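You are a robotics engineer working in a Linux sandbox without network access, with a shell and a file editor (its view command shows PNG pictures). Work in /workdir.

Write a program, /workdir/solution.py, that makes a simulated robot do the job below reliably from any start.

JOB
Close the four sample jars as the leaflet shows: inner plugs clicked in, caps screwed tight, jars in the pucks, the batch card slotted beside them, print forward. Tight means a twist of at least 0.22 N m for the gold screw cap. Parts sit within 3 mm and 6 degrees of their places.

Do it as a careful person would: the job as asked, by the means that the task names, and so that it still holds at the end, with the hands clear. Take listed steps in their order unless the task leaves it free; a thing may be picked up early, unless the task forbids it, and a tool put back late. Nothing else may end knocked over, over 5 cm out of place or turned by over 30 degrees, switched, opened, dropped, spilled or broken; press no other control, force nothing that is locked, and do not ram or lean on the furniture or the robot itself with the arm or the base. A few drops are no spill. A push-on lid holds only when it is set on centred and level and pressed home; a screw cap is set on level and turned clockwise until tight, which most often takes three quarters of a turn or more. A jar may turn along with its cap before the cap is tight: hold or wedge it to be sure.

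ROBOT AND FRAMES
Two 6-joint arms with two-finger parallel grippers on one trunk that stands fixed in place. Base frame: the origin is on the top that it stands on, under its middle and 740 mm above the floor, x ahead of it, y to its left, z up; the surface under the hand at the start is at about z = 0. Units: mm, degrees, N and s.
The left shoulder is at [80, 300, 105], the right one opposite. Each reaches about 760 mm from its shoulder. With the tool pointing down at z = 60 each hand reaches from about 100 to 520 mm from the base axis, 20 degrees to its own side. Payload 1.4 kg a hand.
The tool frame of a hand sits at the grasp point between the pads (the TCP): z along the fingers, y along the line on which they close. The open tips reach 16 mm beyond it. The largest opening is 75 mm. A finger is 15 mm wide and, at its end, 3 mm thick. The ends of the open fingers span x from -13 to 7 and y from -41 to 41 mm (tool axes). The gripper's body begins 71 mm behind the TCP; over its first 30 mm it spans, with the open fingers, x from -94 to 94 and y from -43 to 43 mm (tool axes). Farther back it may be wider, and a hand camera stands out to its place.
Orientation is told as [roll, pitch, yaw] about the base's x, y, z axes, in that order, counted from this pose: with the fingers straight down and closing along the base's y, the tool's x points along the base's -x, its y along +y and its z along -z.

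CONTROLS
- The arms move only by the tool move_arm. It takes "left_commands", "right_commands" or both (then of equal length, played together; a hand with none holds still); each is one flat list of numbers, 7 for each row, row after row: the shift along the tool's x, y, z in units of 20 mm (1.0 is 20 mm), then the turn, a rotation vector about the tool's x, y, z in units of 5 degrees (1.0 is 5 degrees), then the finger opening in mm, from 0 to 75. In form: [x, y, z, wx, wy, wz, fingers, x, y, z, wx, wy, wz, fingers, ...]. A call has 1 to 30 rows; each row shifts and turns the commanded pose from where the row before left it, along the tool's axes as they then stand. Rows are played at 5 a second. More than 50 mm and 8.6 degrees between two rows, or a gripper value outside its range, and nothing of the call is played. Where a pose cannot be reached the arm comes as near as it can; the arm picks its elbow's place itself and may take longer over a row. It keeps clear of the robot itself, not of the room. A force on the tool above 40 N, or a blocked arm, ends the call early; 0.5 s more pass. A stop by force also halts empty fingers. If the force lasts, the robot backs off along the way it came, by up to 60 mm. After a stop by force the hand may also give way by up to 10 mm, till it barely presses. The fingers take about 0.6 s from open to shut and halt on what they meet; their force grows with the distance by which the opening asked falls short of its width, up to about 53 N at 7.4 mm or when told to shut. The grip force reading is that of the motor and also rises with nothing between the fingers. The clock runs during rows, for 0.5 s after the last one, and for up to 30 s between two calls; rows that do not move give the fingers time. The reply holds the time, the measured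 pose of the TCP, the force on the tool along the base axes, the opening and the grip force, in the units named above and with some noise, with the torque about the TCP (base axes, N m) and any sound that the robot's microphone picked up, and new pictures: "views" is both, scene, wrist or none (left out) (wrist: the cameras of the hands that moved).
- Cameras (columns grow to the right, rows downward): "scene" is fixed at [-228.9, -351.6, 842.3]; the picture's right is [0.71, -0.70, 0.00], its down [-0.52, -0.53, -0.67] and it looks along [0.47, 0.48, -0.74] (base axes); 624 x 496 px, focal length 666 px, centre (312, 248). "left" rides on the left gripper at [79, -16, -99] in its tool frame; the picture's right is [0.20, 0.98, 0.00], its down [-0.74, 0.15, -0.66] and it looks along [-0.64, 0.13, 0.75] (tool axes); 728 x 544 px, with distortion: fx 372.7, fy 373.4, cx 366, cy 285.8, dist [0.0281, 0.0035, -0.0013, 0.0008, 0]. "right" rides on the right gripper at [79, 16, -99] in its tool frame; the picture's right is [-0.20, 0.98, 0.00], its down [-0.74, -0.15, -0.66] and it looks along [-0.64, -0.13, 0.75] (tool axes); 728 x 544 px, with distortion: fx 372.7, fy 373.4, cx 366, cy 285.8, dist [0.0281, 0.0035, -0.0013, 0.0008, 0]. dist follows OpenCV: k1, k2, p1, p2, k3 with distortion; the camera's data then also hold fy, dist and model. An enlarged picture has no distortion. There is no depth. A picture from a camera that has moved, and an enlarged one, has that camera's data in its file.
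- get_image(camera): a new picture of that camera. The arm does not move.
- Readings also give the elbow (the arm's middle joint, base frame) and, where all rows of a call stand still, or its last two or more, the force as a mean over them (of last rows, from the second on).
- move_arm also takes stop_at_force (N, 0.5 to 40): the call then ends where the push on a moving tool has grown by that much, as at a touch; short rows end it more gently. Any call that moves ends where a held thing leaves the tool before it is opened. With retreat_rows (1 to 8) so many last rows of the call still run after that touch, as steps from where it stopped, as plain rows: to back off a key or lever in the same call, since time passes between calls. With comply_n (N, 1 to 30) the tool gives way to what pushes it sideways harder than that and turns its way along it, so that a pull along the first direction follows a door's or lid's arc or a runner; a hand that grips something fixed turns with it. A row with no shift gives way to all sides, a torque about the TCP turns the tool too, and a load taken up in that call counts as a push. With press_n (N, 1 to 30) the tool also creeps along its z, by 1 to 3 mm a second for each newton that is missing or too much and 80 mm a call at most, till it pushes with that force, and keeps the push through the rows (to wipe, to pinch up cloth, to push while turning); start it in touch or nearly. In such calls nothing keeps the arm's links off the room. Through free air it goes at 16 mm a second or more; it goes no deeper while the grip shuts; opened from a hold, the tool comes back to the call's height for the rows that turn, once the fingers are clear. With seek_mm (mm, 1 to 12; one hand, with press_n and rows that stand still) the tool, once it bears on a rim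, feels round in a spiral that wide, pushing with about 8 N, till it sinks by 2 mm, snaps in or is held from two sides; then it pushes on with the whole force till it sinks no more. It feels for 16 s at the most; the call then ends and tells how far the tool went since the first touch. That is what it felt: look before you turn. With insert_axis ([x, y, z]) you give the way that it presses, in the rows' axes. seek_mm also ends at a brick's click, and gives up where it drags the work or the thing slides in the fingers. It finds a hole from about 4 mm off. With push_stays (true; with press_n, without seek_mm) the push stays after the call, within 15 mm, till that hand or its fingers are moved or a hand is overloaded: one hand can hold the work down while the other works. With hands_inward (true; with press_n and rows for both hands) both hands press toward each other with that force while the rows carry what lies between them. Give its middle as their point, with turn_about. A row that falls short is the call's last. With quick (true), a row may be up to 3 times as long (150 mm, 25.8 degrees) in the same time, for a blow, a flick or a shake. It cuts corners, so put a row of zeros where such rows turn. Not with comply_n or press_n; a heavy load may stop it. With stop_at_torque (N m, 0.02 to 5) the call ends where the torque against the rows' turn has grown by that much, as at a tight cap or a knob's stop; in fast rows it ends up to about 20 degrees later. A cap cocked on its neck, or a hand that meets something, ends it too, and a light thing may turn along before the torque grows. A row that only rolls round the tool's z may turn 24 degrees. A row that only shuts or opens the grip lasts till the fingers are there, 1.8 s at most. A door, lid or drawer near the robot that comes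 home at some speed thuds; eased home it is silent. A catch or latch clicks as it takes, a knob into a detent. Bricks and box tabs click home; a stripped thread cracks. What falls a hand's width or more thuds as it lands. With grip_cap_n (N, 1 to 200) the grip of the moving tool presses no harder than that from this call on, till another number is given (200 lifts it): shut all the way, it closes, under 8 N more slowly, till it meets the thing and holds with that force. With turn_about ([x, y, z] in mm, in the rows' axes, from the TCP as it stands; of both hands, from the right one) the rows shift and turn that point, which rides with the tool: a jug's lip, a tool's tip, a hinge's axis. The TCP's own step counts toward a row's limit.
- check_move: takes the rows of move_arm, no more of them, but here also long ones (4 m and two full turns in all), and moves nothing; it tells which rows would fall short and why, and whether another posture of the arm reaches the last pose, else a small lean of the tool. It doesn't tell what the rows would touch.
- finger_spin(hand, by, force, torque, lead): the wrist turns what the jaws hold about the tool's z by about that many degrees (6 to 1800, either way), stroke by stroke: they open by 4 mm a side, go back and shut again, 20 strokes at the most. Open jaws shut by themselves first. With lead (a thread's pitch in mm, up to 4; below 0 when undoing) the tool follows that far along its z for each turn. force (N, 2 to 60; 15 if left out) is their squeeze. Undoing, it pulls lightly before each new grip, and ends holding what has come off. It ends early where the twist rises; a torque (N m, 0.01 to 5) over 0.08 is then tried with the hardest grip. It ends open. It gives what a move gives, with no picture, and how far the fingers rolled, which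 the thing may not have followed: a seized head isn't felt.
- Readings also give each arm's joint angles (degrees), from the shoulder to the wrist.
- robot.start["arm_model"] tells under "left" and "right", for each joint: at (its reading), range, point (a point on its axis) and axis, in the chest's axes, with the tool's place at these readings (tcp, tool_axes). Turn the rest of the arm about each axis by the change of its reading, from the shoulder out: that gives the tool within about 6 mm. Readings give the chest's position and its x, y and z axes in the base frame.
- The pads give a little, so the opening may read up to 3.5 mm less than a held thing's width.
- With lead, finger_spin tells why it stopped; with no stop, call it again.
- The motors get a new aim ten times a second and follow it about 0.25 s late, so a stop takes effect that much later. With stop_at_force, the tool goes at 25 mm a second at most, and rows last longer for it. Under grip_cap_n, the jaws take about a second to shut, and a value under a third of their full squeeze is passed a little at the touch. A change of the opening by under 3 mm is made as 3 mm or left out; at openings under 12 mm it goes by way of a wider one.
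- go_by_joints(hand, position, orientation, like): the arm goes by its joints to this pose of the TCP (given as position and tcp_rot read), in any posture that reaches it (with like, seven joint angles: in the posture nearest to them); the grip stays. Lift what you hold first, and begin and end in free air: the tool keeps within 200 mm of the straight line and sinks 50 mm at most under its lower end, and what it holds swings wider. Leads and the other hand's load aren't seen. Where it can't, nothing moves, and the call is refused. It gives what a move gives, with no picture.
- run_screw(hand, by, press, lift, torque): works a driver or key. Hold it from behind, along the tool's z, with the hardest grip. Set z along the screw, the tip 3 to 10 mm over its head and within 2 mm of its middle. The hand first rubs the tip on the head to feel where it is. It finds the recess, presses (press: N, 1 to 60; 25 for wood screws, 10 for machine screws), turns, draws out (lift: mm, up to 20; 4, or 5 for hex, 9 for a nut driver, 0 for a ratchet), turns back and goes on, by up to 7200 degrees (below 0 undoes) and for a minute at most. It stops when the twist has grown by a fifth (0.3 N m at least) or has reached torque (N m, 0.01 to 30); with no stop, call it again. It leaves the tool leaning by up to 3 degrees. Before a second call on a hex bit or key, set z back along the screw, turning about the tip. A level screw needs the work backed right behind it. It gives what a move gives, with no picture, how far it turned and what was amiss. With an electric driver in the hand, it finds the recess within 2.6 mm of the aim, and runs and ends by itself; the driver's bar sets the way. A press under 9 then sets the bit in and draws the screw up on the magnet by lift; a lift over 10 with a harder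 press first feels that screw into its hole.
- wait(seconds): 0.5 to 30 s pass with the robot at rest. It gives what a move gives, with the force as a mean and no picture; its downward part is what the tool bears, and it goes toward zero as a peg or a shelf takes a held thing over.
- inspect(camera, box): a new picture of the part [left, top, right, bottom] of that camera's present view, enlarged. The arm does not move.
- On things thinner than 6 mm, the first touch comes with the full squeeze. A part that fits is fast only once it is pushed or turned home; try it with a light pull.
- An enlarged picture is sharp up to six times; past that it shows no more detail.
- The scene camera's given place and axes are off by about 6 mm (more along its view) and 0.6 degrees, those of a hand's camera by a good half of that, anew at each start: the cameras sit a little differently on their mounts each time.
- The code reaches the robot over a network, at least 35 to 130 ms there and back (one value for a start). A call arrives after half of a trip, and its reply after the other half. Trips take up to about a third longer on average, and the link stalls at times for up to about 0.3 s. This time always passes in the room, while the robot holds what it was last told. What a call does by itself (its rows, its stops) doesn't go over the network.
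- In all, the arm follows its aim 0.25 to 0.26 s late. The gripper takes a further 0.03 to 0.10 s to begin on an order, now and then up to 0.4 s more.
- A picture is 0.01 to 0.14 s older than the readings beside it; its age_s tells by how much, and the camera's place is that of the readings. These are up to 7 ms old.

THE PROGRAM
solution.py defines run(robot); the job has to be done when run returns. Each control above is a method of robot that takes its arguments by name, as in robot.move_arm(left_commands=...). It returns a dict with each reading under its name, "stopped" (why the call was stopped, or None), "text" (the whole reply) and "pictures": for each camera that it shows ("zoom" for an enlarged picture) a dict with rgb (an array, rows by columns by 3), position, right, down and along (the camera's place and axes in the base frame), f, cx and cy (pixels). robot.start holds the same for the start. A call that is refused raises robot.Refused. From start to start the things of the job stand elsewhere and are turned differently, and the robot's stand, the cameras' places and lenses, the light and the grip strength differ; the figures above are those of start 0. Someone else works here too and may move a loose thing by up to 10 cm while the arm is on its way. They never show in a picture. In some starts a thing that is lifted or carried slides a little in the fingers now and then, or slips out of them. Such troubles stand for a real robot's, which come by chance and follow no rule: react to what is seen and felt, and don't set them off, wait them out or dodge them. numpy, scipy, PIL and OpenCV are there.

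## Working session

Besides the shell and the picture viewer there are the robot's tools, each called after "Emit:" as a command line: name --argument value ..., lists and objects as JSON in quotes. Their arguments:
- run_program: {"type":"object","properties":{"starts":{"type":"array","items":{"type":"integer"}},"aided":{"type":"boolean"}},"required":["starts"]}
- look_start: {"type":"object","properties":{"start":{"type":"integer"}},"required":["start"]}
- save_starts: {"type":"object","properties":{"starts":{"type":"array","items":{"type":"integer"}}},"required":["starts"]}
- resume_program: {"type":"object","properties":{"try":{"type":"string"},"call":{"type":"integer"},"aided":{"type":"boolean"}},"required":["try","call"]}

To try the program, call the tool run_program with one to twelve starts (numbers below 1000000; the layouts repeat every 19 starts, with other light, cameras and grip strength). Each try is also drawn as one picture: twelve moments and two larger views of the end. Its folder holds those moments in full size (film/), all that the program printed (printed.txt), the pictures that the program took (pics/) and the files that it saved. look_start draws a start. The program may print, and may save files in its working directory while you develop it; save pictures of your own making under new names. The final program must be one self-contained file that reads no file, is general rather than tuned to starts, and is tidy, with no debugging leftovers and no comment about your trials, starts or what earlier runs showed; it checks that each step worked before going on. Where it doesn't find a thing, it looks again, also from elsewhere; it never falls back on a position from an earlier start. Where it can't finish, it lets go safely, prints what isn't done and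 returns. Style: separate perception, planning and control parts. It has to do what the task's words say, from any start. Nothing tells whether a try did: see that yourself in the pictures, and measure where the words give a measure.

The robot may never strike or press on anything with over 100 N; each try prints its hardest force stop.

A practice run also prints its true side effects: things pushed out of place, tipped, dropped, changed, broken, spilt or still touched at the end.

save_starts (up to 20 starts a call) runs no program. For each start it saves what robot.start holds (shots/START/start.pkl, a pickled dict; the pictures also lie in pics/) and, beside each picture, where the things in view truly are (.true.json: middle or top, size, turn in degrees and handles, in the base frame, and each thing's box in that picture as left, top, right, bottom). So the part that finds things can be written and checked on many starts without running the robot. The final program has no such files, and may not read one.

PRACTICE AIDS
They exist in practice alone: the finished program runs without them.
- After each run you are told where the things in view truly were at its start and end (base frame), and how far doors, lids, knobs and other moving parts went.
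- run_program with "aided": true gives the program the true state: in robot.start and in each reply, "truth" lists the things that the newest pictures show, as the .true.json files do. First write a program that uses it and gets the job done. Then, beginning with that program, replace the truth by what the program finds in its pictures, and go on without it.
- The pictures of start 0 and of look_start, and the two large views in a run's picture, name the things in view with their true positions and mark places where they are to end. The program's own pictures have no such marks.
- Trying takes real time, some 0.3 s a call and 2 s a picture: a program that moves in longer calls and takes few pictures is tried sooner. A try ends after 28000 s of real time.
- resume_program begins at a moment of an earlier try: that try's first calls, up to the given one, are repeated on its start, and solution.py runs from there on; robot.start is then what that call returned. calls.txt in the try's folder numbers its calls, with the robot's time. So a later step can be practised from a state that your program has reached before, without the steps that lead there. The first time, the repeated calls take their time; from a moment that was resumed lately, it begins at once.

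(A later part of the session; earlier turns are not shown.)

Emit:
run_program --starts '[8,21,6,16]' --aided true

```text
start 8: the program ran to its end; ended at 1266 s after 1031 calls; force stops 0; side effects: none; picture: runs/026_start8/film.png
truly, at the start (base frame, mm): sample jar middle [121.0, 81.0, 21.0], turned -60.0 degrees; sample jar middle [240.0, 110.0, 21.0], turned -93.0 degrees; sample jar middle [112.0, -8.0, 21.0], turned -103.0 degrees; sample jar middle [226.0, -71.0, 21.0], turned 3.0 degrees; batch card middle [384.0, -273.0, 47.0], turned -69.0 degrees; white inner plug middle [200.0, 343.0, 24.0], turned -103.0 degrees; gold screw cap middle [75.0, -136.0, 11.0], turned -92.0 degrees; white inner plug middle [185.0, 279.0, 24.0], turned -103.0 degrees; gold screw cap middle [151.0, -327.0, 11.0], turned 88.0 degrees; white inner plug middle [264.0, 329.0, 24.0], turned -103.0 degrees; gold screw cap middle [228.0, -165.0, 11.0], turned -88.0 degrees; white inner plug middle [250.0, 264.0, 24.0], turned -103.0 degrees; gold screw cap middle [237.0, -312.0, 11.0], turned 169.0 degrees; card stand middle [384.0, -273.0, 14.0], turned -69.0 degrees; plug board middle [225.0, 304.0, 10.0], turned -103.0 degrees; leaflet middle [570.0, 114.0, 133.0], turned -82.0 degrees
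truly, at the end (base frame, mm): sample jar middle [369.0, 217.0, 51.0], turned 175.0 degrees; sample jar middle [371.0, 132.0, 51.0], turned 124.0 degrees; gold screw cap middle [370.0, 48.0, 68.0], turned -124.0 degrees; gold screw cap middle [151.0, -327.0, 11.0], turned 88.0 degrees; gold screw cap middle [369.0, 217.0, 68.0], turned -65.0 degrees; gold screw cap middle [371.0, 132.0, 68.0], turned -131.0 degrees; plug board middle [225.0, 304.0, 10.0], turned -103.0 degrees; card stand middle [384.0, -273.0, 14.0], turned -69.0 degrees
the cap of puck 4: no hand gets at a cap
the cap of puck 4: no hand gets at a cap
the cap of puck 4: no hand gets at a cap
the cap of puck 4: no hand gets at a cap
the cap of puck 4: no hand gets at a cap
the cap of puck 4: no hand gets at a cap
Not done: the cap of puck 4 (no hand gets at a cap)

start 21: the program ran to its end; ended at 958 s after 640 calls; force stops 0; side effects: none; picture: runs/026_start21/film.png
truly, at the start (base frame, mm): sample jar middle [216.0, 106.0, 21.0], turned -51.0 degrees; sample jar middle [311.0, 50.0, 21.0], turned 144.0 degrees; sample jar middle [167.0, -12.0, 21.0], turned 117.0 degrees; sample jar middle [277.0, -41.0, 21.0], turned 13.0 degrees; batch card middle [516.0, -274.0, 47.0], turned -67.0 degrees; white inner plug middle [197.0, 266.0, 24.0], turned -90.0 degrees; gold screw cap middle [132.0, -141.0, 11.0], turned 79.0 degrees; white inner plug middle [197.0, 200.0, 24.0], turned -90.0 degrees; gold screw cap middle [165.0, -323.0, 11.0], turned -157.0 degrees; white inner plug middle [263.0, 266.0, 24.0], turned -90.0 degrees; gold screw cap middle [315.0, -196.0, 11.0], turned -86.0 degrees; white inner plug middle [263.0, 200.0, 24.0], turned -90.0 degrees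; gold screw cap middle [214.0, -207.0, 11.0], turned -88.0 degrees; card stand middle [516.0, -274.0, 14.0], turned -67.0 degrees; plug board middle [230.0, 233.0, 10.0], turned -90.0 degrees; leaflet middle [632.0, 48.0, 133.0], turned -81.0 degrees
truly, at the end (base frame, mm): sample jar middle [421.0, 166.0, 51.0], turned 158.0 degrees; sample jar middle [419.0, -86.0, 51.0], turned 3.0 degrees; sample jar middle [421.0, 82.0, 51.0], turned -21.0 degrees; sample jar middle [419.0, -3.0, 51.0], turned -128.0 degrees; batch card middle [420.0, -171.0, 47.0], turned -90.0 degrees; white inner plug middle [419.0, -86.0, 70.0], turned 132.0 degrees; gold screw cap middle [421.0, 82.0, 68.0], turned -17.0 degrees; gold screw cap middle [419.0, -86.0, 68.0], turned 145.0 degrees; white inner plug middle [420.0, -3.0, 71.0], turned 66.0 degrees; gold screw cap middle [421.0, 166.0, 68.0], turned -74.0 degrees; gold screw cap middle [419.0, -2.0, 68.0], turned -138.0 degrees; plug board middle [230.0, 233.0, 10.0], turned -90.0 degrees; card stand middle [516.0, -274.0, 14.0], turned -67.0 degrees

start 6: the program ran to its end; ended at 1119 s after 777 calls; force stops 0; side effects: none; picture: runs/026_start6/film.png
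truly, at the start (base frame, mm): sample jar middle [197.0, 430.0, 21.0], turned -33.0 degrees; sample jar middle [347.0, 325.0, 21.0], turned 60.0 degrees; sample jar middle [167.0, 280.0, 21.0], turned -165.0 degrees; sample jar middle [302.0, 211.0, 21.0], turned -10.0 degrees; batch card middle [429.0, -45.0, 47.0], turned -80.0 degrees; white inner plug middle [297.0, 617.0, 24.0], turned -110.0 degrees; gold screw cap middle [123.0, 176.0, 11.0], turned 46.0 degrees; white inner plug middle [275.0, 554.0, 24.0], turned -110.0 degrees; gold screw cap middle [213.0, -1.0, 11.0], turned -84.0 degrees; white inner plug middle [360.0, 594.0, 24.0], turned -110.0 degrees; gold screw cap middle [229.0, 133.0, 11.0], turned -86.0 degrees; white inner plug middle [337.0, 532.0, 24.0], turned -110.0 degrees; gold screw cap middle [312.0, 20.0, 11.0], turned -120.0 degrees; leaflet middle [640.0, 380.0, 133.0], turned -96.0 degrees; card stand middle [429.0, -45.0, 14.0], turned -80.0 degrees; plug board middle [316.0, 575.0, 10.0], turned -110.0 degrees
truly, at the end (base frame, mm): sample jar middle [420.0, 298.0, 51.0], turned 105.0 degrees; sample jar middle [420.0, 382.0, 51.0], turned -34.0 degrees; sample jar middle [420.0, 214.0, 51.0], turned 11.0 degrees; sample jar middle [420.0, 466.0, 51.0], turned -82.0 degrees; batch card middle [420.0, 127.0, 47.0], turned -90.0 degrees; gold screw cap middle [420.0, 214.0, 68.0], turned -9.0 degrees; gold screw cap middle [420.0, 382.0, 68.0], turned -37.0 degrees; gold screw cap middle [420.0, 466.0, 68.0], turned -44.0 degrees; gold screw cap middle [420.0, 298.0, 68.0], turned -116.0 degrees; plug board middle [316.0, 575.0, 10.0], turned -110.0 degrees; leaflet middle [640.0, 380.0, 133.0], turned -96.0 degrees
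the jar of puck 2: the jar did not go down into its place

start 16: the program ran to its end; ended at 1028 s after 653 calls; force stops 0; side effects: none; picture: runs/026_start16/film.png
truly, at the start (base frame, mm): sample jar middle [217.0, 106.0, 21.0], turned -93.0 degrees; sample jar middle [300.0, 65.0, 21.0], turned -68.0 degrees; sample jar middle [204.0, -22.0, 21.0], turned -29.0 degrees; sample jar middle [321.0, -49.0, 21.0], turned -145.0 degrees; batch card middle [537.0, -290.0, 47.0], turned -97.0 degrees; white inner plug middle [193.0, 264.0, 24.0], turned -90.0 degrees; gold screw cap middle [209.0, -203.0, 11.0], turned -66.0 degrees; white inner plug middle [192.0, 198.0, 24.0], turned -90.0 degrees; gold screw cap middle [175.0, -313.0, 11.0], turned 60.0 degrees; white inner plug middle [259.0, 264.0, 24.0], turned -90.0 degrees; white inner plug middle [258.0, 198.0, 24.0], turned -90.0 degrees; gold screw cap middle [435.0, -311.0, 11.0], turned 99.0 degrees; card stand middle [537.0, -290.0, 14.0], turned -97.0 degrees; plug board middle [225.0, 231.0, 10.0], turned -90.0 degrees; leaflet middle [596.0, 0.0, 133.0], turned -90.0 degrees; red tote middle [700.0, 520.0, 45.0], turned -86.0 degrees
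truly, at the end (base frame, mm): sample jar middle [420.0, 166.0, 51.0], turned 120.0 degrees; sample jar middle [420.0, 82.0, 51.0], turned 129.0 degrees; sample jar middle [419.0, -2.0, 51.0], turned -170.0 degrees; sample jar middle [420.0, -85.0, 51.0], turned 83.0 degrees; batch card middle [420.0, -172.0, 47.0], turned -90.0 degrees; white inner plug middle [420.0, -85.0, 70.0], turned 136.0 degrees; gold screw cap middle [419.0, -2.0, 68.0], turned -43.0 degrees; white inner plug middle [419.0, -2.0, 70.0], turned 44.0 degrees; gold screw cap middle [420.0, -85.0, 68.0], turned 115.0 degrees; gold screw cap middle [420.0, 166.0, 68.0], turned 176.0 degrees; gold screw cap middle [420.0, 82.0, 68.0], turned 120.0 degrees; plug board middle [225.0, 231.0, 10.0], turned -90.0 degrees; card stand middle [537.0, -290.0, 14.0], turned -97.0 degrees
the cap of puck 4: the right hand cannot set the cap down as it holds it
```

```bash
cd /workdir; cat runs/026_start21/dev.txt | cut -c1-200 | grep -v "take_in\|confirm.*True\|turn 104\|grip w 54.[4-8] 5" 
```

```text
[7 #3] acquire True [413.3  26.6] [-0.   0.2  0.3  4.6 -0.5  0.2]
[21 #6] acquire True [413.3  26.6] [-0.  -0.3 -0.3 -2.8  1.7  0.9]
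[101 #36] things cap(119,-142,0) cap(198,-212,0) cap(299,-205,0) cap(143,-324,0) card(497,-292,12) jar(159,-15,0) jar(266,-49,0) jar(305,40,0) jar(211,101,0) plug(200,262,20) plug(197,196,20) plug(265
[101 #36] == the jar of puck 1 real 116
[108 #38] PLAN left jar [210.8 101.1   0. ] -> [418.6 152.5  30. ] merit 12.9 lean 12 grip [-3.5  0.  33.9] heading 0 
[121 #46]   grip w 52.6 28.5
[121 #46]   tips at 15.0
[126 #50]   held 0.92/121 [-0.4  0.2  0.9  0.3 -0.3 -0. ] R0.73/346 w 52.6 at [417.7 154.5  78.5] t0 T[419, 168]z[58.0, 99.0]t0y-50
[127 #52]   held 0.90/118 [-0.1 -0.1  0.  -0.2  0.1  0. ] R0.66/275 w 52.6 at [418.  154.2  67.8] t0 T[419, 167]z[47.0, 89.0]t1y-50
[133 #58]   down [ 0.7 -0.  -0.3 -0.2 -0.2  0. ] [-0.2, -0.5, 1.5]
[136 #61]   seated jar 0.92/123 R0.80/332 [ 0.6 -0.4  0.1  0.  -0.1 -0. ] T[421, 166]z[30.0, 71.0]t0y-50
[136 #61] == the jar of puck 2 real 153
[136 #62] PLAN left jar [158.6 -15.4   0. ] -> [415.1  68.6  30. ] merit 12.3 lean 12 grip [-3.5  0.  33.9] heading 0 
[149 #71]   grip w 52.5 28.9
[149 #71]   tips at 14.5
[154 #75]   held 0.94/123 [-0.   0.2  0.5  0.1 -0.2  0. ] R0.79/170 w 52.5 at [415.5  69.1  77.7] t0 T[420, 83]z[57.0, 99.0]t0y127
[155 #77]   held 0.92/121 [-0. -0.  0. -0.  0. -0.] R0.83/121 w 52.5 at [414.3  69.4  65.5] t1 T[419, 83]z[45.0, 87.0]t1y127
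[162 #84]   down [ 0.3  0.3  1.2  0.1 -0.2  0.1] [-0.7, -0.5, -0.5]
[164 #87]   seated jar 0.90/120 R0.88/203 [ 0.2  0.5  0.1 -0.1  0.   0. ] T[420, 82]z[30.0, 71.0]t0y127
[164 #87] == the jar of puck 3 real 188
[171 #89] PLAN right jar [266.2 -49.2   0. ] -> [411.5 -15.3  30. ] merit 12.0 lean 12 grip [-3.5  0.  33.9] heading 0 
[185 #98]   grip w 52.6 28.6
[185 #98]   tips at 14.7
[190 #102]   held 0.78/102 [0.4 0.4 0.4 0.1 0.  0. ] R0.86/162 w 52.6 at [408.9 -14.6  77.1] t0 T[417, -1]z[56.0, 98.0]t1y31
[191 #104]   held 0.82/106 [-0.   0.   0.   0.1  0.   0. ] R0.79/123 w 52.6 at [408.9 -14.8  64.5] t1 T[418, -1]z[43.0, 85.0]t1y31
[199 #112]   down [-0.2 -0.4  0.9 -0.1 -0.1  0.2] [2.1, 1.0, 1.5]
[202 #115]   seated jar 0.85/113 R0.91/148 [ 0.6 -0.4  0.2  0.3  0.1 -0. ] T[421, -2]z[30.0, 71.0]t0y31
[202 #115] == the jar of puck 4 real 230
[202 #116] PLAN right jar [304.6  40.2   0. ] -> [408.  -99.3  30. ] merit 11.9 lean 12 grip [-3.5  0.  33.9] heading 0 
[212 #125]   grip w 52.6 28.8
[212 #125]   tips at 13.9
[218 #131]   held 0.71/92 [ 0.4 -0.1 -0.1  0.   0.   0. ] R0.78/128 w 52.6 at [408.5 -98.5  80.4] t0 T[420, -85]z[61.0, 102.0]t0y150
[220 #133]   held 0.68/88 [-0.1  0.   0.1  0.   0.1 -0. ] R0.77/106 w 52.6 at [407.6 -99.   68.2] t0 T[420, -86]z[48.0, 90.0]t0y150
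[224 #137]   down [-0.3  0.5 -0.6  0.1 -0.1 -0. ] [0.5, -0.1, -0.6]
[227 #140]   seated jar 0.83/111 R0.93/120 [-0.6 -0.3 -0.2  0.3  0.  -0. ] T[420, -86]z[30.0, 71.0]t0y150
[227 #140] == the plug of puck 1 real 262
[233 #142] PLAN left plug [263.4 193.   20. ] -> [418.6 152.5  66.5] merit 9.5 lean 12 grip [-3.5  0.  19.4] heading 0 
[246 #151]   grip w 43.0 15.8
[246 #151]   tips at 0.5
[251 #155]   held 0.84/102 [ 0.1  0.5  0.7  0.1 -0.5 -0. ] R0.69/121 w 43.0 at [418.4 151.5  91.6] t1 T[420, 165]z[88.0, 95.0]t0y-85
[252 #157]   held 0.82/99 [-0.1 -0.   0.1 -0.   0.  -0. ] R0.75/126 w 43.0 at [418.3 151.4  80.2] t0 T[420, 165]z[77.0, 84.0]t0y-84
[256 #162]   down [ 0.5  0.1  3.6  0.1 -0.2  0.1] [0.5, -1.2, 1.9]
[261 #165]   stand_over plug left lean 12 stroke 0.0 merit 14.0
[261 #166]   seated plug 0.91/125 R0.78/153 [ 1.1  0.5  0.9 -0.1 -0.6 -0. ] T[421, 167]z[67.0, 74.0]t0y-86
[273 #172]    * heard: snap
[273 #172]   snap at [0.7, -1.4, 19.1] [0.2, -0.1, 0.5]
[275 #173] == the plug of puck 2 real 310
[275 #174] PLAN left plug [197.2 195.7  20. ] -> [415.1  68.6  66.5] merit 9.1 lean 12 grip [-3.5  0.  19.4] heading 75 
[286 #181]   grip w 43.3 15.9
[286 #181]   tips at 1.1
[292 #185]   held 0.80/98 [-0.3 -0.4  0.6 -0.1 -0.3 -0. ] R0.77/203 w 43.3 at [415.4  68.6  93.1] t1 T[420, 82]z[89.0, 97.0]t0y-160
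[293 #187]   held 0.80/98 [ 0.2  0.  -0.2 -0.1 -0.2 -0. ] R0.78/204 w 43.3 at [415.4  68.4  79.8] t0 T[420, 82]z[76.0, 84.0]t0y-160
[299 #195]   down [ 0.2  0.3  2.8 -0.   0.3  0.1] [0.4, -1.1, 2.1]
[303 #198]   stand_over plug left lean 12 stroke 0.0 merit 14.0
[303 #199]   seated plug 0.96/133 R0.79/217 [ 0.5  0.2  0.8 -0.  -0.5  0. ] T[420, 82]z[67.0, 74.0]t0y-160
[316 #205]    * heard: snap
[316 #205]   snap at [1.1, -1.9, 20.9] [-0.2, -0.3, 0.0]
[319 #206] == the plug of puck 3 real 358
[319 #207] PLAN left plug [265.3 259.1  20. ] -> [411.5 -15.3  66.5] merit 8.4 lean 12 grip [-3.5  0.  19.4] heading 0 
[329 #214]   grip w 43.0 15.5
[329 #214]   tips at -0.0
[336 #218]   held 0.82/97 [-0.   0.1  0.5  0.1 -0.5 -0. ] R0.75/159 w 43.0 at [412.2 -12.7  91.9] t0 T[420, 1]z[89.0, 96.0]t0y-120
[337 #220]   held 0.80/96 [-0.1 -0.   0.1  0.   0.   0. ] R0.76/164 w 43.0 at [411.7 -13.4  78.9] t0 T[420, 0]z[75.0, 83.0]t1y-121
[341 #225]   down [ 0.3 -0.3  4.3 -0.1 -0.4  0. ] [2.1, -1.3, 2.5]
[357 #230]   stand_over plug right lean 12 stroke 0.0 merit 12.4
[357 #231]   seated plug 0.93/130 R0.86/172 [ 0.9  0.2  0.6  0.3 -0.3  0. ] T[421, -2]z[67.0, 74.0]t0y-120
[365 #235]    * heard: snap
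[365 #235]   snap at [-0.2, 0.7, 0.1] [1.4, 0.5, 1.3]
[366 #236] == the plug of puck 4 real 403
[372 #238] PLAN left plug [199.9 261.7  20. ] -> [408.  -99.3  66.5] merit 5.2 lean 26 grip [-6.2  0.  19.4] heading -45 
[383 #245]   grip w 43.3 16.1
[383 #245]   tips at 1.2
[390 #249]   held 0.87/105 [-0.   0.1  0.5 -0.  -0.6 -0. ] R0.65/94 w 43.3 at [406.6 -99.1  95.1] t1 T[418, -86]z[91.0, 99.0]t1y-79
[391 #251]   held 0.84/102 [-0.1 -0.   0.  -0.   0.  -0. ] R0.63/94 w 43.3 at [406.5 -99.7  81.9] t0 T[418, -87]z[78.0, 86.0]t0y-79
[396 #256]   down [ 0.8  0.   2.6  0.1 -0.2  0.1] [0.6, -2.0, 1.6]
[410 #260]   stand_over plug right lean 12 stroke 0.0 merit 14.0
[410 #261]   seated plug 0.93/130 R0.80/192 [ 0.5 -0.4  0.3  0.1 -0.5 -0. ] T[420, -86]z[67.0, 74.0]t0y-80
[425 #269]    * heard: snap
[425 #269]   snap at [0.4, 0.2, 0.2] [-0.3, 0.1, 27.3]
[428 #270] == the cap of puck 1 real 466
[434 #272] PLAN left cap [ 299.  -205.2    0. ] -> [418.6 152.5  57.5] merit 9.1 lean 26 grip [-6.2  0.  22.9] heading 0 
[448 #281]   grip w 54.7 35.0
[448 #281]   tips at 7.4
[454 #285]   held 0.65/70 [-1.2 -0.2 -0.9 -1.2 -0.1  0. ] R0.70/80 w 54.7 at [417.6 150.2  98.7] t1 T[419, 164]z[88.0, 110.0]t0y-13
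[455 #287]   held 0.65/70 [-0.2  0.1  0.1  0.2  0.  -0. ] r0.62/67 w 54.7 at [418.4 152.3  91.7] t0 T[420, 167]z[81.0, 103.0]t1y-13
[460 #291]   down [ 0.2 -0.3  2.8 -0.2 -0.1  0.2] [-0.3, 0.1, 3.7]
[465 #294]   turn 60 F7
[471 #297]   stand_over cap left lean 30 stroke 104.0 merit 14.0
[471 #298]   seated cap 0.92/125 r0.64/48 [ 1.5  0.7  0.9  0.3 -0.1  0.1] T[421, 166]z[60.0, 81.0]t0y-73
[485 #312]   feel F0 twist 0.07
[502 #321]   grip w 55.0 59.1
[528 #334]   grip w 55.2 59.0
[538 #342]   feel F36 twist 0.37
[541 #345]   seated cap 0.82/112 R0.80/136 [ 1.1  0.4 -0.3  0.1  0.  -0. ] T[421, 166]z[58.0, 79.0]t0y-74
[541 #345] PRINT cap 1 is tight at 0.30 N m
[541 #345] == the cap of puck 2 real 612
[547 #347] PLAN right cap [ 118.8 -141.9    0. ] -> [415.1  68.6  57.5] merit 9.9 lean 26 grip [-6.2  0.  22.9] heading 30 
[564 #359]   grip w 54.7 34.9
[564 #359]   tips at 5.9
[571 #363]   held 0.71/77 [ 0.3 -0.1  0.6 -0.2 -0.1  0. ] R0.75/82 w 54.7 at [412.3  69.  106.1] t2 T[416, 82]z[95.0, 118.0]t1y41
[572 #365]   held 0.81/91 [ 0.4  0.4 -0.5  0.7  0.4 -0. ] R0.75/85 w 54.7 at [414.4  70.3  91.4] t1 T[418, 82]z[81.0, 103.0]t1y41
[580 #373]   down [ 0.2  0.1  2.  -0.2 -0.2  0. ] [1.8, 1.2, 2.8]
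[585 #376]   turn 60 F7
[600 #380]   stand_over cap left lean 30 stroke 104.0 merit 13.1
[600 #381]   seated cap 0.82/111 R0.63/147 [ 1.2 -0.3  1.5 -0.2 -0.  -0. ] T[420, 82]z[60.0, 81.0]t0y-20
[615 #397]   feel F0 twist 0.06
[647 #414]   grip w 55.0 58.9
[660 #420]   grip w 54.9 58.4
[670 #428]   feel F36 twist 0.36
[673 #431]   seated cap 0.77/105 R0.75/123 [ 1.5 -0.9 -0.6 -0.4 -0.3 -0. ] T[421, 82]z[58.0, 79.0]t0y-17
[673 #431] PRINT cap 2 is tight at 0.29 N m
[673 #431] == the cap of puck 3 real 772
[679 #433] PLAN right cap [ 197.7 -212.2    0. ] -> [411.5 -15.3  57.5] merit 11.4 lean 19 grip [-4.9  0.  23. ] heading 30 
[691 #441]   grip w 55.0 35.1
[691 #441]   tips at 4.4
[698 #445]   held 0.71/78 [ 0.7 -0.2  0.  -0.3  0.3 -0. ] R0.67/77 w 55.0 at [412.3 -16.4 100.8] t0 T[420, -4]z[91.0, 112.0]t0y-81
[699 #447]   held 0.76/84 [-0.2  0.2  0.3  0.3 -0.1  0. ] r0.71/68 w 55.0 at [411.  -15.6  86.1] t1 T[419, -2]z[76.0, 97.0]t1y-81
[703 #451]   down [-0.7 -1.2  2.4 -0.3 -0.2 -0.1] [-5.1, -3.4, -1.1]
[708 #454]   turn 60 F7
[715 #457]   stand_over cap right lean 30 stroke 104.0 merit 14.0
[715 #458]   seated cap 0.82/111 r0.54/41 [ 1.  -0.5  1.6  0.7  0.1 -0.1] T[420, -3]z[60.0, 81.0]t0y-140
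[730 #474]   feel F0 twist 0.02
[734 #477]   grip w 54.9 59.0
[775 #496]   grip w 54.9 58.3
[786 #504]   feel F36 twist 0.43
[788 #507]   seated cap 0.94/128 R0.81/136 [ 0.4  0.1 -0.6  0.1  0.   0. ] T[419, -2]z[58.0, 79.0]t0y-138
[788 #507] PRINT cap 3 is tight at 0.41 N m
[788 #507] == the cap of puck 4 real 929
[788 #508] REFUSED right cap [ 142.9 -324.2    0. ] -> [408.  -99.3  57.5] merit 3.2 lean 12 grip [-3.5  0.  22.9] heading -45 right hand would fall short: row 13, 14 (row 13: the arm would meet the r
[788 #509] REFUSED right cap [ 142.9 -324.2    0. ] -> [408.  -99.3  57.5] merit 3.1 lean 12 grip [-3.5  0.  22.9] heading 45 right hand would fall short: row 13, 14 (row 13: the arm would meet the ro
[788 #510] REFUSED right cap [ 142.9 -324.2    0. ] -> [408.  -99.3  57.5] merit 1.1 lean 19 grip [-4.9  0.  23. ] heading 45 right hand would fall short: row 13, 14 (row 13: the arm would meet the ro
[788 #511] REFUSED right cap [ 142.9 -324.2    0. ] -> [408.  -99.3  57.5] merit 0.7 lean 12 grip [-3.5  0.  22.9] heading -90 right hand would fall short: row 12, 13, 14, 15 (row 12: the arm would me
[788 #512] REFUSED right cap [ 142.9 -324.2    0. ] -> [408.  -99.3  57.5] merit 0.4 lean 26 grip [-6.2  0.  22.9] heading 90 right hand would fall short: row 13, 14, 15, 16 (row 13: the arm would mee
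[788 #513] REFUSED right cap [ 142.9 -324.2    0. ] -> [408.  -99.3  57.5] merit 0.1 lean 19 grip [-4.9  0.  23. ] heading 90 right hand would fall short: row 12, 13, 14, 15 (row 12: the arm would mee
[788 #514] REFUSED right cap [ 142.9 -324.2    0. ] -> [408.  -99.3  57.5] merit -0.2 lean 26 grip [-6.2  0.  22.9] heading 45 right hand would fall short: row 15, 16 (row 15: the arm would meet the r
[788 #515] REFUSED right cap [ 142.9 -324.2    0. ] -> [408.  -99.3  57.5] merit -0.4 lean 19 grip [-4.9  0.  23. ] heading -45 right hand would fall short: row 13, 14 (row 13: the arm would meet the 
[788 #516] PLAN right cap [ 142.9 -324.2    0. ] -> [ 310. -300.    0.] merit 8.5 lean -20 grip [ 3.2  0.  24.4] heading 60 
[801 #524]   grip w 54.7 34.6
[801 #524]   tips at 4.7
[805 #528]   held 0.92/97 [0.4 0.9 0.3 0.6 0.4 0. ] r1.00/13 w 54.7 at [ 308.5 -299.6   32.4] t1 
[806 #530]   held 0.92/98 [-0.   0.   0.1  0.1 -0.  -0. ] r1.00/10 w 54.7 at [ 309.9 -300.2   21.3] t0 
[809 #532]   down [-0.3  0.7 -0.4  0.2 -0.3  0.2] [0.1, -0.1, 1.4]
[811 #535] PLAN right cap [ 310. -300.    0.] -> [408.  -99.3  57.5] merit 12.8 lean 12 grip [-3.5  0.  22.9] heading 0 
[821 #544]   grip w 54.9 34.4
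[821 #544]   tips at 4.3
[826 #548]   held 0.92/100 [ 0.3 -0.1 -0.7 -0.1 -0.2 -0. ] R0.83/170 w 54.9 at [ 409.5 -101.1  101.6] t0 T[421, -88]z[92.0, 114.0]t1y-157
[827 #550]   held 0.92/100 [ 0.1 -0.  -0.1 -0.  -0.1 -0. ] R0.82/169 w 54.9 at [ 409.5 -100.8   89.4] t0 T[421, -88]z[80.0, 102.0]t0y-157
[831 #553]   down [ 0.2 -0.4  1.4  0.1 -0.1 -0. ] [1.5, 1.8, 1.8]
[836 #556]   turn 60 F7
[842 #559]   stand_over cap right lean 30 stroke 104.0 merit 13.6
[842 #560]   seated cap 0.80/109 R0.72/107 [-0.2 -0.2  1.6  0.3  0.1 -0. ] T[419, -87]z[60.0, 81.0]t0y144
[855 #573]   feel F0 twist 0.03
[874 #585]   grip w 55.0 59.0
[902 #599]   grip w 54.9 59.3
[912 #607]   feel F36 twist 0.40
[914 #610]   seated cap 0.89/121 R0.72/146 [ 0.1 -0.2 -1.   0.1  0.2  0. ] T[419, -86]z[58.0, 79.0]t0y145
[914 #610] PRINT cap 4 is tight at 0.36 N m
[914 #610] == the batch card real 1091
[914 #611] PLAN right card [ 496.6 -291.8   12. ] -> [ 404.4 -185.2   12. ] merit 10.0 lean 10 grip [-0.   3.1 44.8] heading -70 
[932 #622]   grip w 1.4 25.4
[932 #622]   tips at 26.3
[936 #625]   held 0.99/70 [ 0.3 -0.2 -1.2 -0.3 -0.   0.1] r1.00/27 w 1.4 at [ 405.6 -184.5   76.3] t0 
[937 #627]   held 1.00/71 [ 0.   0.  -0.   0.3 -0.   0.1] r1.00/24 w 1.4 at [ 405.1 -184.3   66.4] t0 T[420, -171]z[33.0, 103.0]t1y-90
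[945 #635]   down [ 0.5 -0.2  2.5 -0.  -0.2 -0. ] [0.3, -0.9, 0.5]
[952 #639]   seated card 1.00/99 R0.73/135 [ 0.   0.8 -0.5 -0.3  0.9 -0.1] T[420, -171]z[12.0, 82.0]t0y-90
[958 #640] END real 1140
```

```bash
cd /workdir && sed -n '/== the cap of puck 4/,$p' runs/026_start8/dev.txt | cut -c1-330 | head -70
```

```text
[806 #508] == the cap of puck 4 real 944
[813 #510] REFUSED right cap [ 171.4 -336.3    0. ] -> [379.4 -37.2  57.5] merit 1.0 lean -2 grip [-0.6  0.  22.3] heading -45 right hand would fall short: row 7, 8, 9, 10, 11 (row 7: the arm would meet the robot's body; short by 29.0 mm and 1.0 degrees; no clear posture reaches the last pose from here; it does with the tool 
[813 #511] REFUSED right cap [ 171.4 -336.3    0. ] -> [379.4 -37.2  57.5] merit 1.0 lean -20 grip [ 3.2  0.  24.4] heading -60 right hand would fall short: row 7, 8, 9, 10, 11, 12 (row 7: the arm would meet the robot's body; short by 4.0 mm and 2.0 degrees; no clear posture reaches the last pose from here; it does with the to
[813 #512] REFUSED right cap [ 171.4 -336.3    0. ] -> [379.4 -37.2  57.5] merit 0.7 lean 5 grip [-2.   0.  22.5] heading -45 right hand would fall short: row 8, 9, 10, 11, 12 (row 8: the arm would meet the robot's body; short by 28.0 mm and 0.0 degrees; no clear posture reaches the last pose from here; it does with the tool
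[813 #513] REFUSED right cap [ 171.4 -336.3    0. ] -> [379.4 -37.2  57.5] merit 0.2 lean 12 grip [-3.5  0.  22.9] heading 45 right hand would fall short: row 11, 12, 13, 14, 15 (row 11: the arm would meet the robot's body; short by 17.0 mm and 0.0 degrees; no clear posture reaches the last pose from here; it does with the t
[813 #514] REFUSED right cap [ 171.4 -336.3    0. ] -> [379.4 -37.2  57.5] merit -0.3 lean -30 grip [ 5.1  0.  24.7] heading -60 right hand would fall short: row 5, 6, 7, 8, 9, 10 (row 5: joint 4 at its end (1 is at the shoulder); short by 10.0 mm and 7.0 degrees; no clear posture reaches the last pose from here; it does with t
[813 #515] REFUSED right cap [ 171.4 -336.3    0. ] -> [379.4 -37.2  57.5] merit -0.9 lean 5 grip [-2.   0.  22.5] heading 45 right hand would fall short: row 13, 14, 15, 16, 17 (row 13: the arm would meet the robot's body; short by 14.0 mm and 0.0 degrees; no clear posture reaches the last pose from here; it does with the t
[813 #516] REFUSED right cap [ 171.4 -336.3    0. ] -> [379.4 -37.2  57.5] merit -0.9 lean -2 grip [-0.6  0.  22.3] heading 60 right hand would fall short: row 14, 15, 16, 17, 18, 19 (row 14: the arm would meet the robot's body; short by 6.0 mm and 6.0 degrees; no clear posture reaches the last pose from here; it does with th
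[813 #517] REFUSED right cap [ 171.4 -336.3    0. ] -> [379.4 -37.2  57.5] merit -1.0 lean -10 grip [ 1.1  0.  23.5] heading 60 right hand would fall short: row 16, 17, 18, 19, 20, 21 (row 16: the arm would meet the robot's body; short by 5.0 mm and 6.0 degrees; no clear posture reaches the last pose from here; it does with th
[813 #518] REFUSED right cap [ 171.4 -336.3    0. ] -> [ 310. -300.    0.] merit 2.4 lean -2 grip [-0.6  0.  22.3] heading -45 right hand would fall short: row 7, 8, 9, 10, 11 (row 7: the arm would meet the robot's body; short by 29.0 mm and 1.0 degrees; no clear posture reaches the last pose from here; it does with the tool 
[813 #519] REFUSED right cap [ 171.4 -336.3    0. ] -> [ 310. -300.    0.] merit 2.4 lean -20 grip [ 3.2  0.  24.4] heading -60 right hand would fall short: row 7, 8, 9, 10, 11, 12 (row 7: the arm would meet the robot's body; short by 4.0 mm and 2.0 degrees; no clear posture reaches the last pose from here; it does with the to
[813 #520] REFUSED right cap [ 171.4 -336.3    0. ] -> [ 310. -300.    0.] merit 1.4 lean 12 grip [-3.5  0.  22.9] heading 45 right hand would fall short: row 11, 12, 13, 14, 15 (row 11: the arm would meet the robot's body; short by 17.0 mm and 0.0 degrees; no clear posture reaches the last pose from here; it does with the t
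[813 #521] REFUSED right cap [ 171.4 -336.3    0. ] -> [ 310. -300.    0.] merit 1.1 lean -30 grip [ 5.1  0.  24.7] heading -60 right hand would fall short: row 5, 6, 7, 8, 9, 10 (row 5: joint 4 at its end (1 is at the shoulder); short by 10.0 mm and 7.0 degrees; no clear posture reaches the last pose from here; it does with t
[813 #522] REFUSED right cap [ 171.4 -336.3    0. ] -> [ 310. -300.    0.] merit 1.0 lean 5 grip [-2.   0.  22.5] heading -45 right hand would fall short: row 8, 9, 10, 11, 12 (row 8: the arm would meet the robot's body; short by 28.0 mm and 0.0 degrees; no clear posture reaches the last pose from here; it does with the tool
[813 #523] REFUSED right cap [ 171.4 -336.3    0. ] -> [ 310. -300.    0.] merit 0.4 lean -2 grip [-0.6  0.  22.3] heading 60 right hand would fall short: row 14, 15, 16, 17, 18, 19 (row 14: the arm would meet the robot's body; short by 6.0 mm and 6.0 degrees; no clear posture reaches the last pose from here; it does with th
[813 #524] REFUSED right cap [ 171.4 -336.3    0. ] -> [ 310. -300.    0.] merit 0.3 lean -10 grip [ 1.1  0.  23.5] heading 60 right hand would fall short: row 16, 17, 18, 19, 20, 21 (row 16: the arm would meet the robot's body; short by 5.0 mm and 6.0 degrees; no clear posture reaches the last pose from here; it does with th
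[813 #525] REFUSED right cap [ 171.4 -336.3    0. ] -> [ 310. -300.    0.] merit 0.1 lean -10 grip [ 1.1  0.  23.5] heading -60 right hand would fall short: row 6, 7, 8, 9, 10, 11 (row 6: the arm would meet the robot's body; short by 8.0 mm and 3.0 degrees; no clear posture reaches the last pose from here; it does with the too
[813 #526] REFUSED right cap [ 171.4 -336.3    0. ] -> [ 310. -300.    0.] merit -0.7 lean 5 grip [-2.   0.  22.5] heading 45 right hand would fall short: row 13, 14, 15, 16, 17 (row 13: the arm would meet the robot's body; short by 14.0 mm and 0.0 degrees; no clear posture reaches the last pose from here; it does with the t
[813 #527] REFUSED right cap [ 171.4 -336.3    0. ] -> [ 310. -300.    0.] merit -1.3 lean -30 grip [ 5.1  0.  24.7] heading -75 right hand would fall short: row 6, 7, 8, 9, 10, 11 (row 6: the arm would meet the robot's body; short by 12.0 mm and 14.0 degrees; no clear posture reaches the last pose from here; it does with the t
[813 #528] REFUSED right cap [ 171.4 -336.3    0. ] -> [ 310. -300.    0.] merit -1.6 lean -10 grip [ 1.1  0.  23.5] heading -45 right hand would fall short: row 7, 8, 9, 10, 11 (row 7: the arm would meet the robot's body; short by 26.0 mm and 4.0 degrees; no clear posture reaches the last pose from here; it does with the tool 
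[813 #529] REFUSED right cap [ 171.4 -336.3    0. ] -> [ 310. -300.    0.] merit -1.7 lean -20 grip [ 3.2  0.  24.4] heading 75 right hand would fall short: row 9, 10, 11, 12, 13 (row 9: the arm would meet the robot's body; short by 6.0 mm and 11.0 degrees; no clear posture reaches the last pose from here; it does with the too
[813 #530] REFUSED right cap [ 171.4 -336.3    0. ] -> [ 250. -140.    0.] merit 3.3 lean -20 grip [ 3.2  0.  24.4] heading -60 right hand would fall short: row 7, 8, 9, 10, 11, 12 (row 7: the arm would meet the robot's body; short by 4.0 mm and 2.0 degrees; no clear posture reaches the last pose from here; it does with the to
[813 #531] REFUSED right cap [ 171.4 -336.3    0. ] -> [ 250. -140.    0.] merit 3.1 lean -2 grip [-0.6  0.  22.3] heading -45 right hand would fall short: row 7, 8, 9, 10, 11 (row 7: the arm would meet the robot's body; short by 29.0 mm and 1.0 degrees; no clear posture reaches the last pose from here; it does with the tool 
[813 #532] REFUSED right cap [ 171.4 -336.3    0. ] -> [ 250. -140.    0.] merit 1.9 lean 5 grip [-2.   0.  22.5] heading -45 right hand would fall short: row 8, 9, 10, 11, 12 (row 8: the arm would meet the robot's body; short by 28.0 mm and 0.0 degrees; no clear posture reaches the last pose from here; it does with the tool
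[813 #533] REFUSED right cap [ 171.4 -336.3    0. ] -> [ 250. -140.    0.] merit 1.4 lean 12 grip [-3.5  0.  22.9] heading 45 right hand would fall short: row 11, 12, 13, 14, 15 (row 11: the arm would meet the robot's body; short by 17.0 mm and 0.0 degrees; no clear posture reaches the last pose from here; it does with the t
[813 #534] REFUSED right cap [ 171.4 -336.3    0. ] -> [ 250. -140.    0.] merit 1.3 lean -30 grip [ 5.1  0.  24.7] heading -60 right hand would fall short: row 5, 6, 7, 8, 9, 10 (row 5: joint 4 at its end (1 is at the shoulder); short by 10.0 mm and 7.0 degrees; no clear posture reaches the last pose from here; it does with t
[813 #535] REFUSED right cap [ 171.4 -336.3    0. ] -> [ 250. -140.    0.] merit 1.2 lean -10 grip [ 1.1  0.  23.5] heading 60 right hand would fall short: row 16, 17, 18, 19, 20, 21 (row 16: the arm would meet the robot's body; short by 5.0 mm and 6.0 degrees; no clear posture reaches the last pose from here; it does with th
[813 #536] REFUSED right cap [ 171.4 -336.3    0. ] -> [ 250. -140.    0.] merit 1.1 lean -2 grip [-0.6  0.  22.3] heading 60 right hand would fall short: row 14, 15, 16, 17, 18, 19 (row 14: the arm would meet the robot's body; short by 6.0 mm and 6.0 degrees; no clear posture reaches the last pose from here; it does with th
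[813 #537] REFUSED right cap [ 171.4 -336.3    0. ] -> [ 250. -140.    0.] merit 1.0 lean -10 grip [ 1.1  0.  23.5] heading -60 right hand would fall short: row 6, 7, 8, 9, 10, 11 (row 6: the arm would meet the robot's body; short by 8.0 mm and 3.0 degrees; no clear posture reaches the last pose from here; it does with the too
[813 #538] REFUSED right cap [ 171.4 -336.3    0. ] -> [ 250. -140.    0.] merit 0.2 lean 5 grip [-2.   0.  22.5] heading 45 right hand would fall short: row 13, 14, 15, 16, 17 (row 13: the arm would meet the robot's body; short by 14.0 mm and 0.0 degrees; no clear posture reaches the last pose from here; it does with the t
[813 #539] REFUSED right cap [ 171.4 -336.3    0. ] -> [ 250. -140.    0.] merit -0.7 lean -10 grip [ 1.1  0.  23.5] heading -45 right hand would fall short: row 7, 8, 9, 10, 11 (row 7: the arm would meet the robot's body; short by 26.0 mm and 4.0 degrees; no clear posture reaches the last pose from here; it does with the tool 
[813 #540] REFUSED right cap [ 171.4 -336.3    0. ] -> [ 250. -140.    0.] merit -0.8 lean -20 grip [ 3.2  0.  24.4] heading 75 right hand would fall short: row 9, 10, 11, 12, 13 (row 9: the arm would meet the robot's body; short by 6.0 mm and 11.0 degrees; no clear posture reaches the last pose from here; it does with the too
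[813 #541] REFUSED right cap [ 171.4 -336.3    0. ] -> [ 250. -140.    0.] merit -1.1 lean -30 grip [ 5.1  0.  24.7] heading -75 right hand would fall short: row 6, 7, 8, 9, 10, 11 (row 6: the arm would meet the robot's body; short by 12.0 mm and 14.0 degrees; no clear posture reaches the last pose from here; it does with the t
[813 #542] REFUSED right cap [ 171.4 -336.3    0. ] -> [190. -80.   0.] merit 3.3 lean -20 grip [ 3.2  0.  24.4] heading -60 right hand would fall short: row 7, 8, 9, 10, 11, 12 (row 7: the arm would meet the robot's body; short by 4.0 mm and 2.0 degrees; no clear posture reaches the last pose from here; it does with the to
[813 #543] REFUSED right cap [ 171.4 -336.3    0. ] -> [190. -80.   0.] merit 3.1 lean -2 grip [-0.6  0.  22.3] heading -45 right hand would fall short: row 7, 8, 9, 10, 11 (row 7: the arm would meet the robot's body; short by 29.0 mm and 1.0 degrees; no clear posture reaches the last pose from here; it does with the tool 
[813 #544] REFUSED right cap [ 171.4 -336.3    0. ] -> [190. -80.   0.] merit 1.8 lean 5 grip [-2.   0.  22.5] heading -45 right hand would fall short: row 8, 9, 10, 11, 12 (row 8: the arm would meet the robot's body; short by 28.0 mm and 0.0 degrees; no clear posture reaches the last pose from here; it does with the tool
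[813 #545] REFUSED right cap [ 171.4 -336.3    0. ] -> [190. -80.   0.] merit 1.4 lean 12 grip [-3.5  0.  22.9] heading 45 right hand would fall short: row 11, 12, 13, 14, 15 (row 11: the arm would meet the robot's body; short by 17.0 mm and 0.0 degrees; no clear posture reaches the last pose from here; it does with the t
[813 #546] REFUSED right cap [ 171.4 -336.3    0. ] -> [190. -80.   0.] merit 1.3 lean -30 grip [ 5.1  0.  24.7] heading -60 right hand would fall short: row 5, 6, 7, 8, 9, 10 (row 5: joint 4 at its end (1 is at the shoulder); short by 10.0 mm and 7.0 degrees; no clear posture reaches the last pose from here; it does with t
[813 #547] REFUSED right cap [ 171.4 -336.3    0. ] -> [190. -80.   0.] merit 1.2 lean -10 grip [ 1.1  0.  23.5] heading 60 right hand would fall short: row 16, 17, 18, 19, 20, 21 (row 16: the arm would meet the robot's body; short by 5.0 mm and 6.0 degrees; no clear posture reaches the last pose from here; it does with th
[813 #548] REFUSED right cap [ 171.4 -336.3    0. ] -> [190. -80.   0.] merit 1.1 lean -2 grip [-0.6  0.  22.3] heading 60 right hand would fall short: row 14, 15, 16, 17, 18, 19 (row 14: the arm would meet the robot's body; short by 6.0 mm and 6.0 degrees; no clear posture reaches the last pose from here; it does with th
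[813 #549] REFUSED right cap [ 171.4 -336.3    0. ] -> [190. -80.   0.] merit 1.0 lean -10 grip [ 1.1  0.  23.5] heading -60 right hand would fall short: row 6, 7, 8, 9, 10, 11 (row 6: the arm would meet the robot's body; short by 8.0 mm and 3.0 degrees; no clear posture reaches the last pose from here; it does with the too
[813 #550] REFUSED right cap [ 171.4 -336.3    0. ] -> [190. -80.   0.] merit 0.2 lean 5 grip [-2.   0.  22.5] heading 45 right hand would fall short: row 13, 14, 15, 16, 17 (row 13: the arm would meet the robot's body; short by 14.0 mm and 0.0 degrees; no clear posture reaches the last pose from here; it does with the t
[813 #551] REFUSED right cap [ 171.4 -336.3    0. ] -> [190. -80.   0.] merit -0.7 lean -10 grip [ 1.1  0.  23.5] heading -45 right hand would fall short: row 7, 8, 9, 10, 11 (row 7: the arm would meet the robot's body; short by 26.0 mm and 4.0 degrees; no clear posture reaches the last pose from here; it does with the tool 
[813 #552] REFUSED right cap [ 171.4 -336.3    0. ] -> [190. -80.   0.] merit -0.8 lean -20 grip [ 3.2  0.  24.4] heading 75 right hand would fall short: row 9, 10, 11, 12, 13 (row 9: the arm would meet the robot's body; short by 6.0 mm and 11.0 degrees; no clear posture reaches the last pose from here; it does with the too
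[813 #553] REFUSED right cap [ 171.4 -336.3    0. ] -> [190. -80.   0.] merit -1.1 lean -30 grip [ 5.1  0.  24.7] heading -75 right hand would fall short: row 6, 7, 8, 9, 10, 11 (row 6: the arm would meet the robot's body; short by 12.0 mm and 14.0 degrees; no clear posture reaches the last pose from here; it does with the t
[813 #554] REFUSED right cap [ 171.4 -336.3    0. ] -> [ 290. -180.    0.] merit 3.0 lean -2 grip [-0.6  0.  22.3] heading -45 right hand would fall short: row 7, 8, 9, 10, 11 (row 7: the arm would meet the robot's body; short by 29.0 mm and 1.0 degrees; no clear posture reaches the last pose from here; it does with the tool 
[813 #555] REFUSED right cap [ 171.4 -336.3    0. ] -> [ 290. -180.    0.] merit 2.5 lean -20 grip [ 3.2  0.  24.4] heading -60 right hand would fall short: row 7, 8, 9, 10, 11, 12 (row 7: the arm would meet the robot's body; short by 4.0 mm and 2.0 degrees; no clear posture reaches the last pose from here; it does with the to
[813 #556] REFUSED right cap [ 171.4 -336.3    0. ] -> [ 290. -180.    0.] merit 1.8 lean 5 grip [-2.   0.  22.5] heading -45 right hand would fall short: row 8, 9, 10, 11, 12 (row 8: the arm would meet the robot's body; short by 28.0 mm and 0.0 degrees; no clear posture reaches the last pose from here; it does with the tool
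[813 #557] REFUSED right cap [ 171.4 -336.3    0. ] -> [ 290. -180.    0.] merit 1.4 lean 12 grip [-3.5  0.  22.9] heading 45 right hand would fall short: row 11, 12, 13, 14, 15 (row 11: the arm would meet the robot's body; short by 17.0 mm and 0.0 degrees; no clear posture reaches the last pose from here; it does with the t
[813 #558] REFUSED right cap [ 171.4 -336.3    0. ] -> [ 290. -180.    0.] merit 1.2 lean -10 grip [ 1.1  0.  23.5] heading 60 right hand would fall short: row 16, 17, 18, 19, 20, 21 (row 16: the arm would meet the robot's body; short by 5.0 mm and 6.0 degrees; no clear posture reaches the last pose from here; it does with th
[813 #559] REFUSED right cap [ 171.4 -336.3    0. ] -> [ 290. -180.    0.] merit 1.1 lean -2 grip [-0.6  0.  22.3] heading 60 right hand would fall short: row 14, 15, 16, 17, 18, 19 (row 14: the arm would meet the robot's body; short by 6.0 mm and 6.0 degrees; no clear posture reaches the last pose from here; it does with th
[813 #560] REFUSED right cap [ 171.4 -336.3    0. ] -> [ 290. -180.    0.] merit 1.0 lean -10 grip [ 1.1  0.  23.5] heading -60 right hand would fall short: row 6, 7, 8, 9, 10, 11 (row 6: the arm would meet the robot's body; short by 8.0 mm and 3.0 degrees; no clear posture reaches the last pose from here; it does with the too
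[813 #561] REFUSED right cap [ 171.4 -336.3    0. ] -> [ 290. -180.    0.] merit 0.7 lean -30 grip [ 5.1  0.  24.7] heading -60 right hand would fall short: row 5, 6, 7, 8, 9, 10 (row 5: joint 4 at its end (1 is at the shoulder); short by 10.0 mm and 7.0 degrees; no clear posture reaches the last pose from here; it does with t
[813 #562] REFUSED right cap [ 171.4 -336.3    0. ] -> [ 290. -180.    0.] merit 0.2 lean 5 grip [-2.   0.  22.5] heading 45 right hand would fall short: row 13, 14, 15, 16, 17 (row 13: the arm would meet the robot's body; short by 14.0 mm and 0.0 degrees; no clear posture reaches the last pose from here; it does with the t
[813 #563] REFUSED right cap [ 171.4 -336.3    0. ] -> [ 290. -180.    0.] merit -0.7 lean -10 grip [ 1.1  0.  23.5] heading -45 right hand would fall short: row 7, 8, 9, 10, 11 (row 7: the arm would meet the robot's body; short by 26.0 mm and 4.0 degrees; no clear posture reaches the last pose from here; it does with the tool 
[813 #564] REFUSED right cap [ 171.4 -336.3    0. ] -> [ 290. -180.    0.] merit -1.5 lean -20 grip [ 3.2  0.  24.4] heading 75 right hand would fall short: row 9, 10, 11, 12, 13 (row 9: the arm would meet the robot's body; short by 6.0 mm and 11.0 degrees; no clear posture reaches the last pose from here; it does with the too
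[813 #565] REFUSED right cap [ 171.4 -336.3    0. ] -> [ 290. -180.    0.] merit -1.7 lean -30 grip [ 5.1  0.  24.7] heading -75 right hand would fall short: row 6, 7, 8, 9, 10, 11 (row 6: the arm would meet the robot's body; short by 12.0 mm and 14.0 degrees; no clear posture reaches the last pose from here; it does with the t
[813 #565] PRINT the cap of puck 4: no hand gets at a cap
[813 #565]   RECOVER
[827 #567]  take_in R0.73/234 [0, 0, 1, 0]
[832 #569]  take_in R0.76/241 [0, 0, 1, 0]
[836 #571]  take_in R0.82/120 [0, 0, 1, 0]
[840 #573]  take_in R0.80/206 [0, 0, 1, 0]
[844 #575]  take_in R0.79/111 [0, 0, 1, 0]
[848 #577]  take_in r0.87/46 [0, 0, 1, 0]
[853 #579]  take_in r0.00/0 [0, 0, 1, 0]
[856 #581]  take_in r0.75/9 [0, 0, 1, 0]
[865 #584]  take_in R0.86/173 [0, 0, 1, 0]
[869 #586]  take_in R0.94/298 [0, 0, 1, 0]
[874 #588]  take_in R0.89/129 [0, 0, 1, 0]
```

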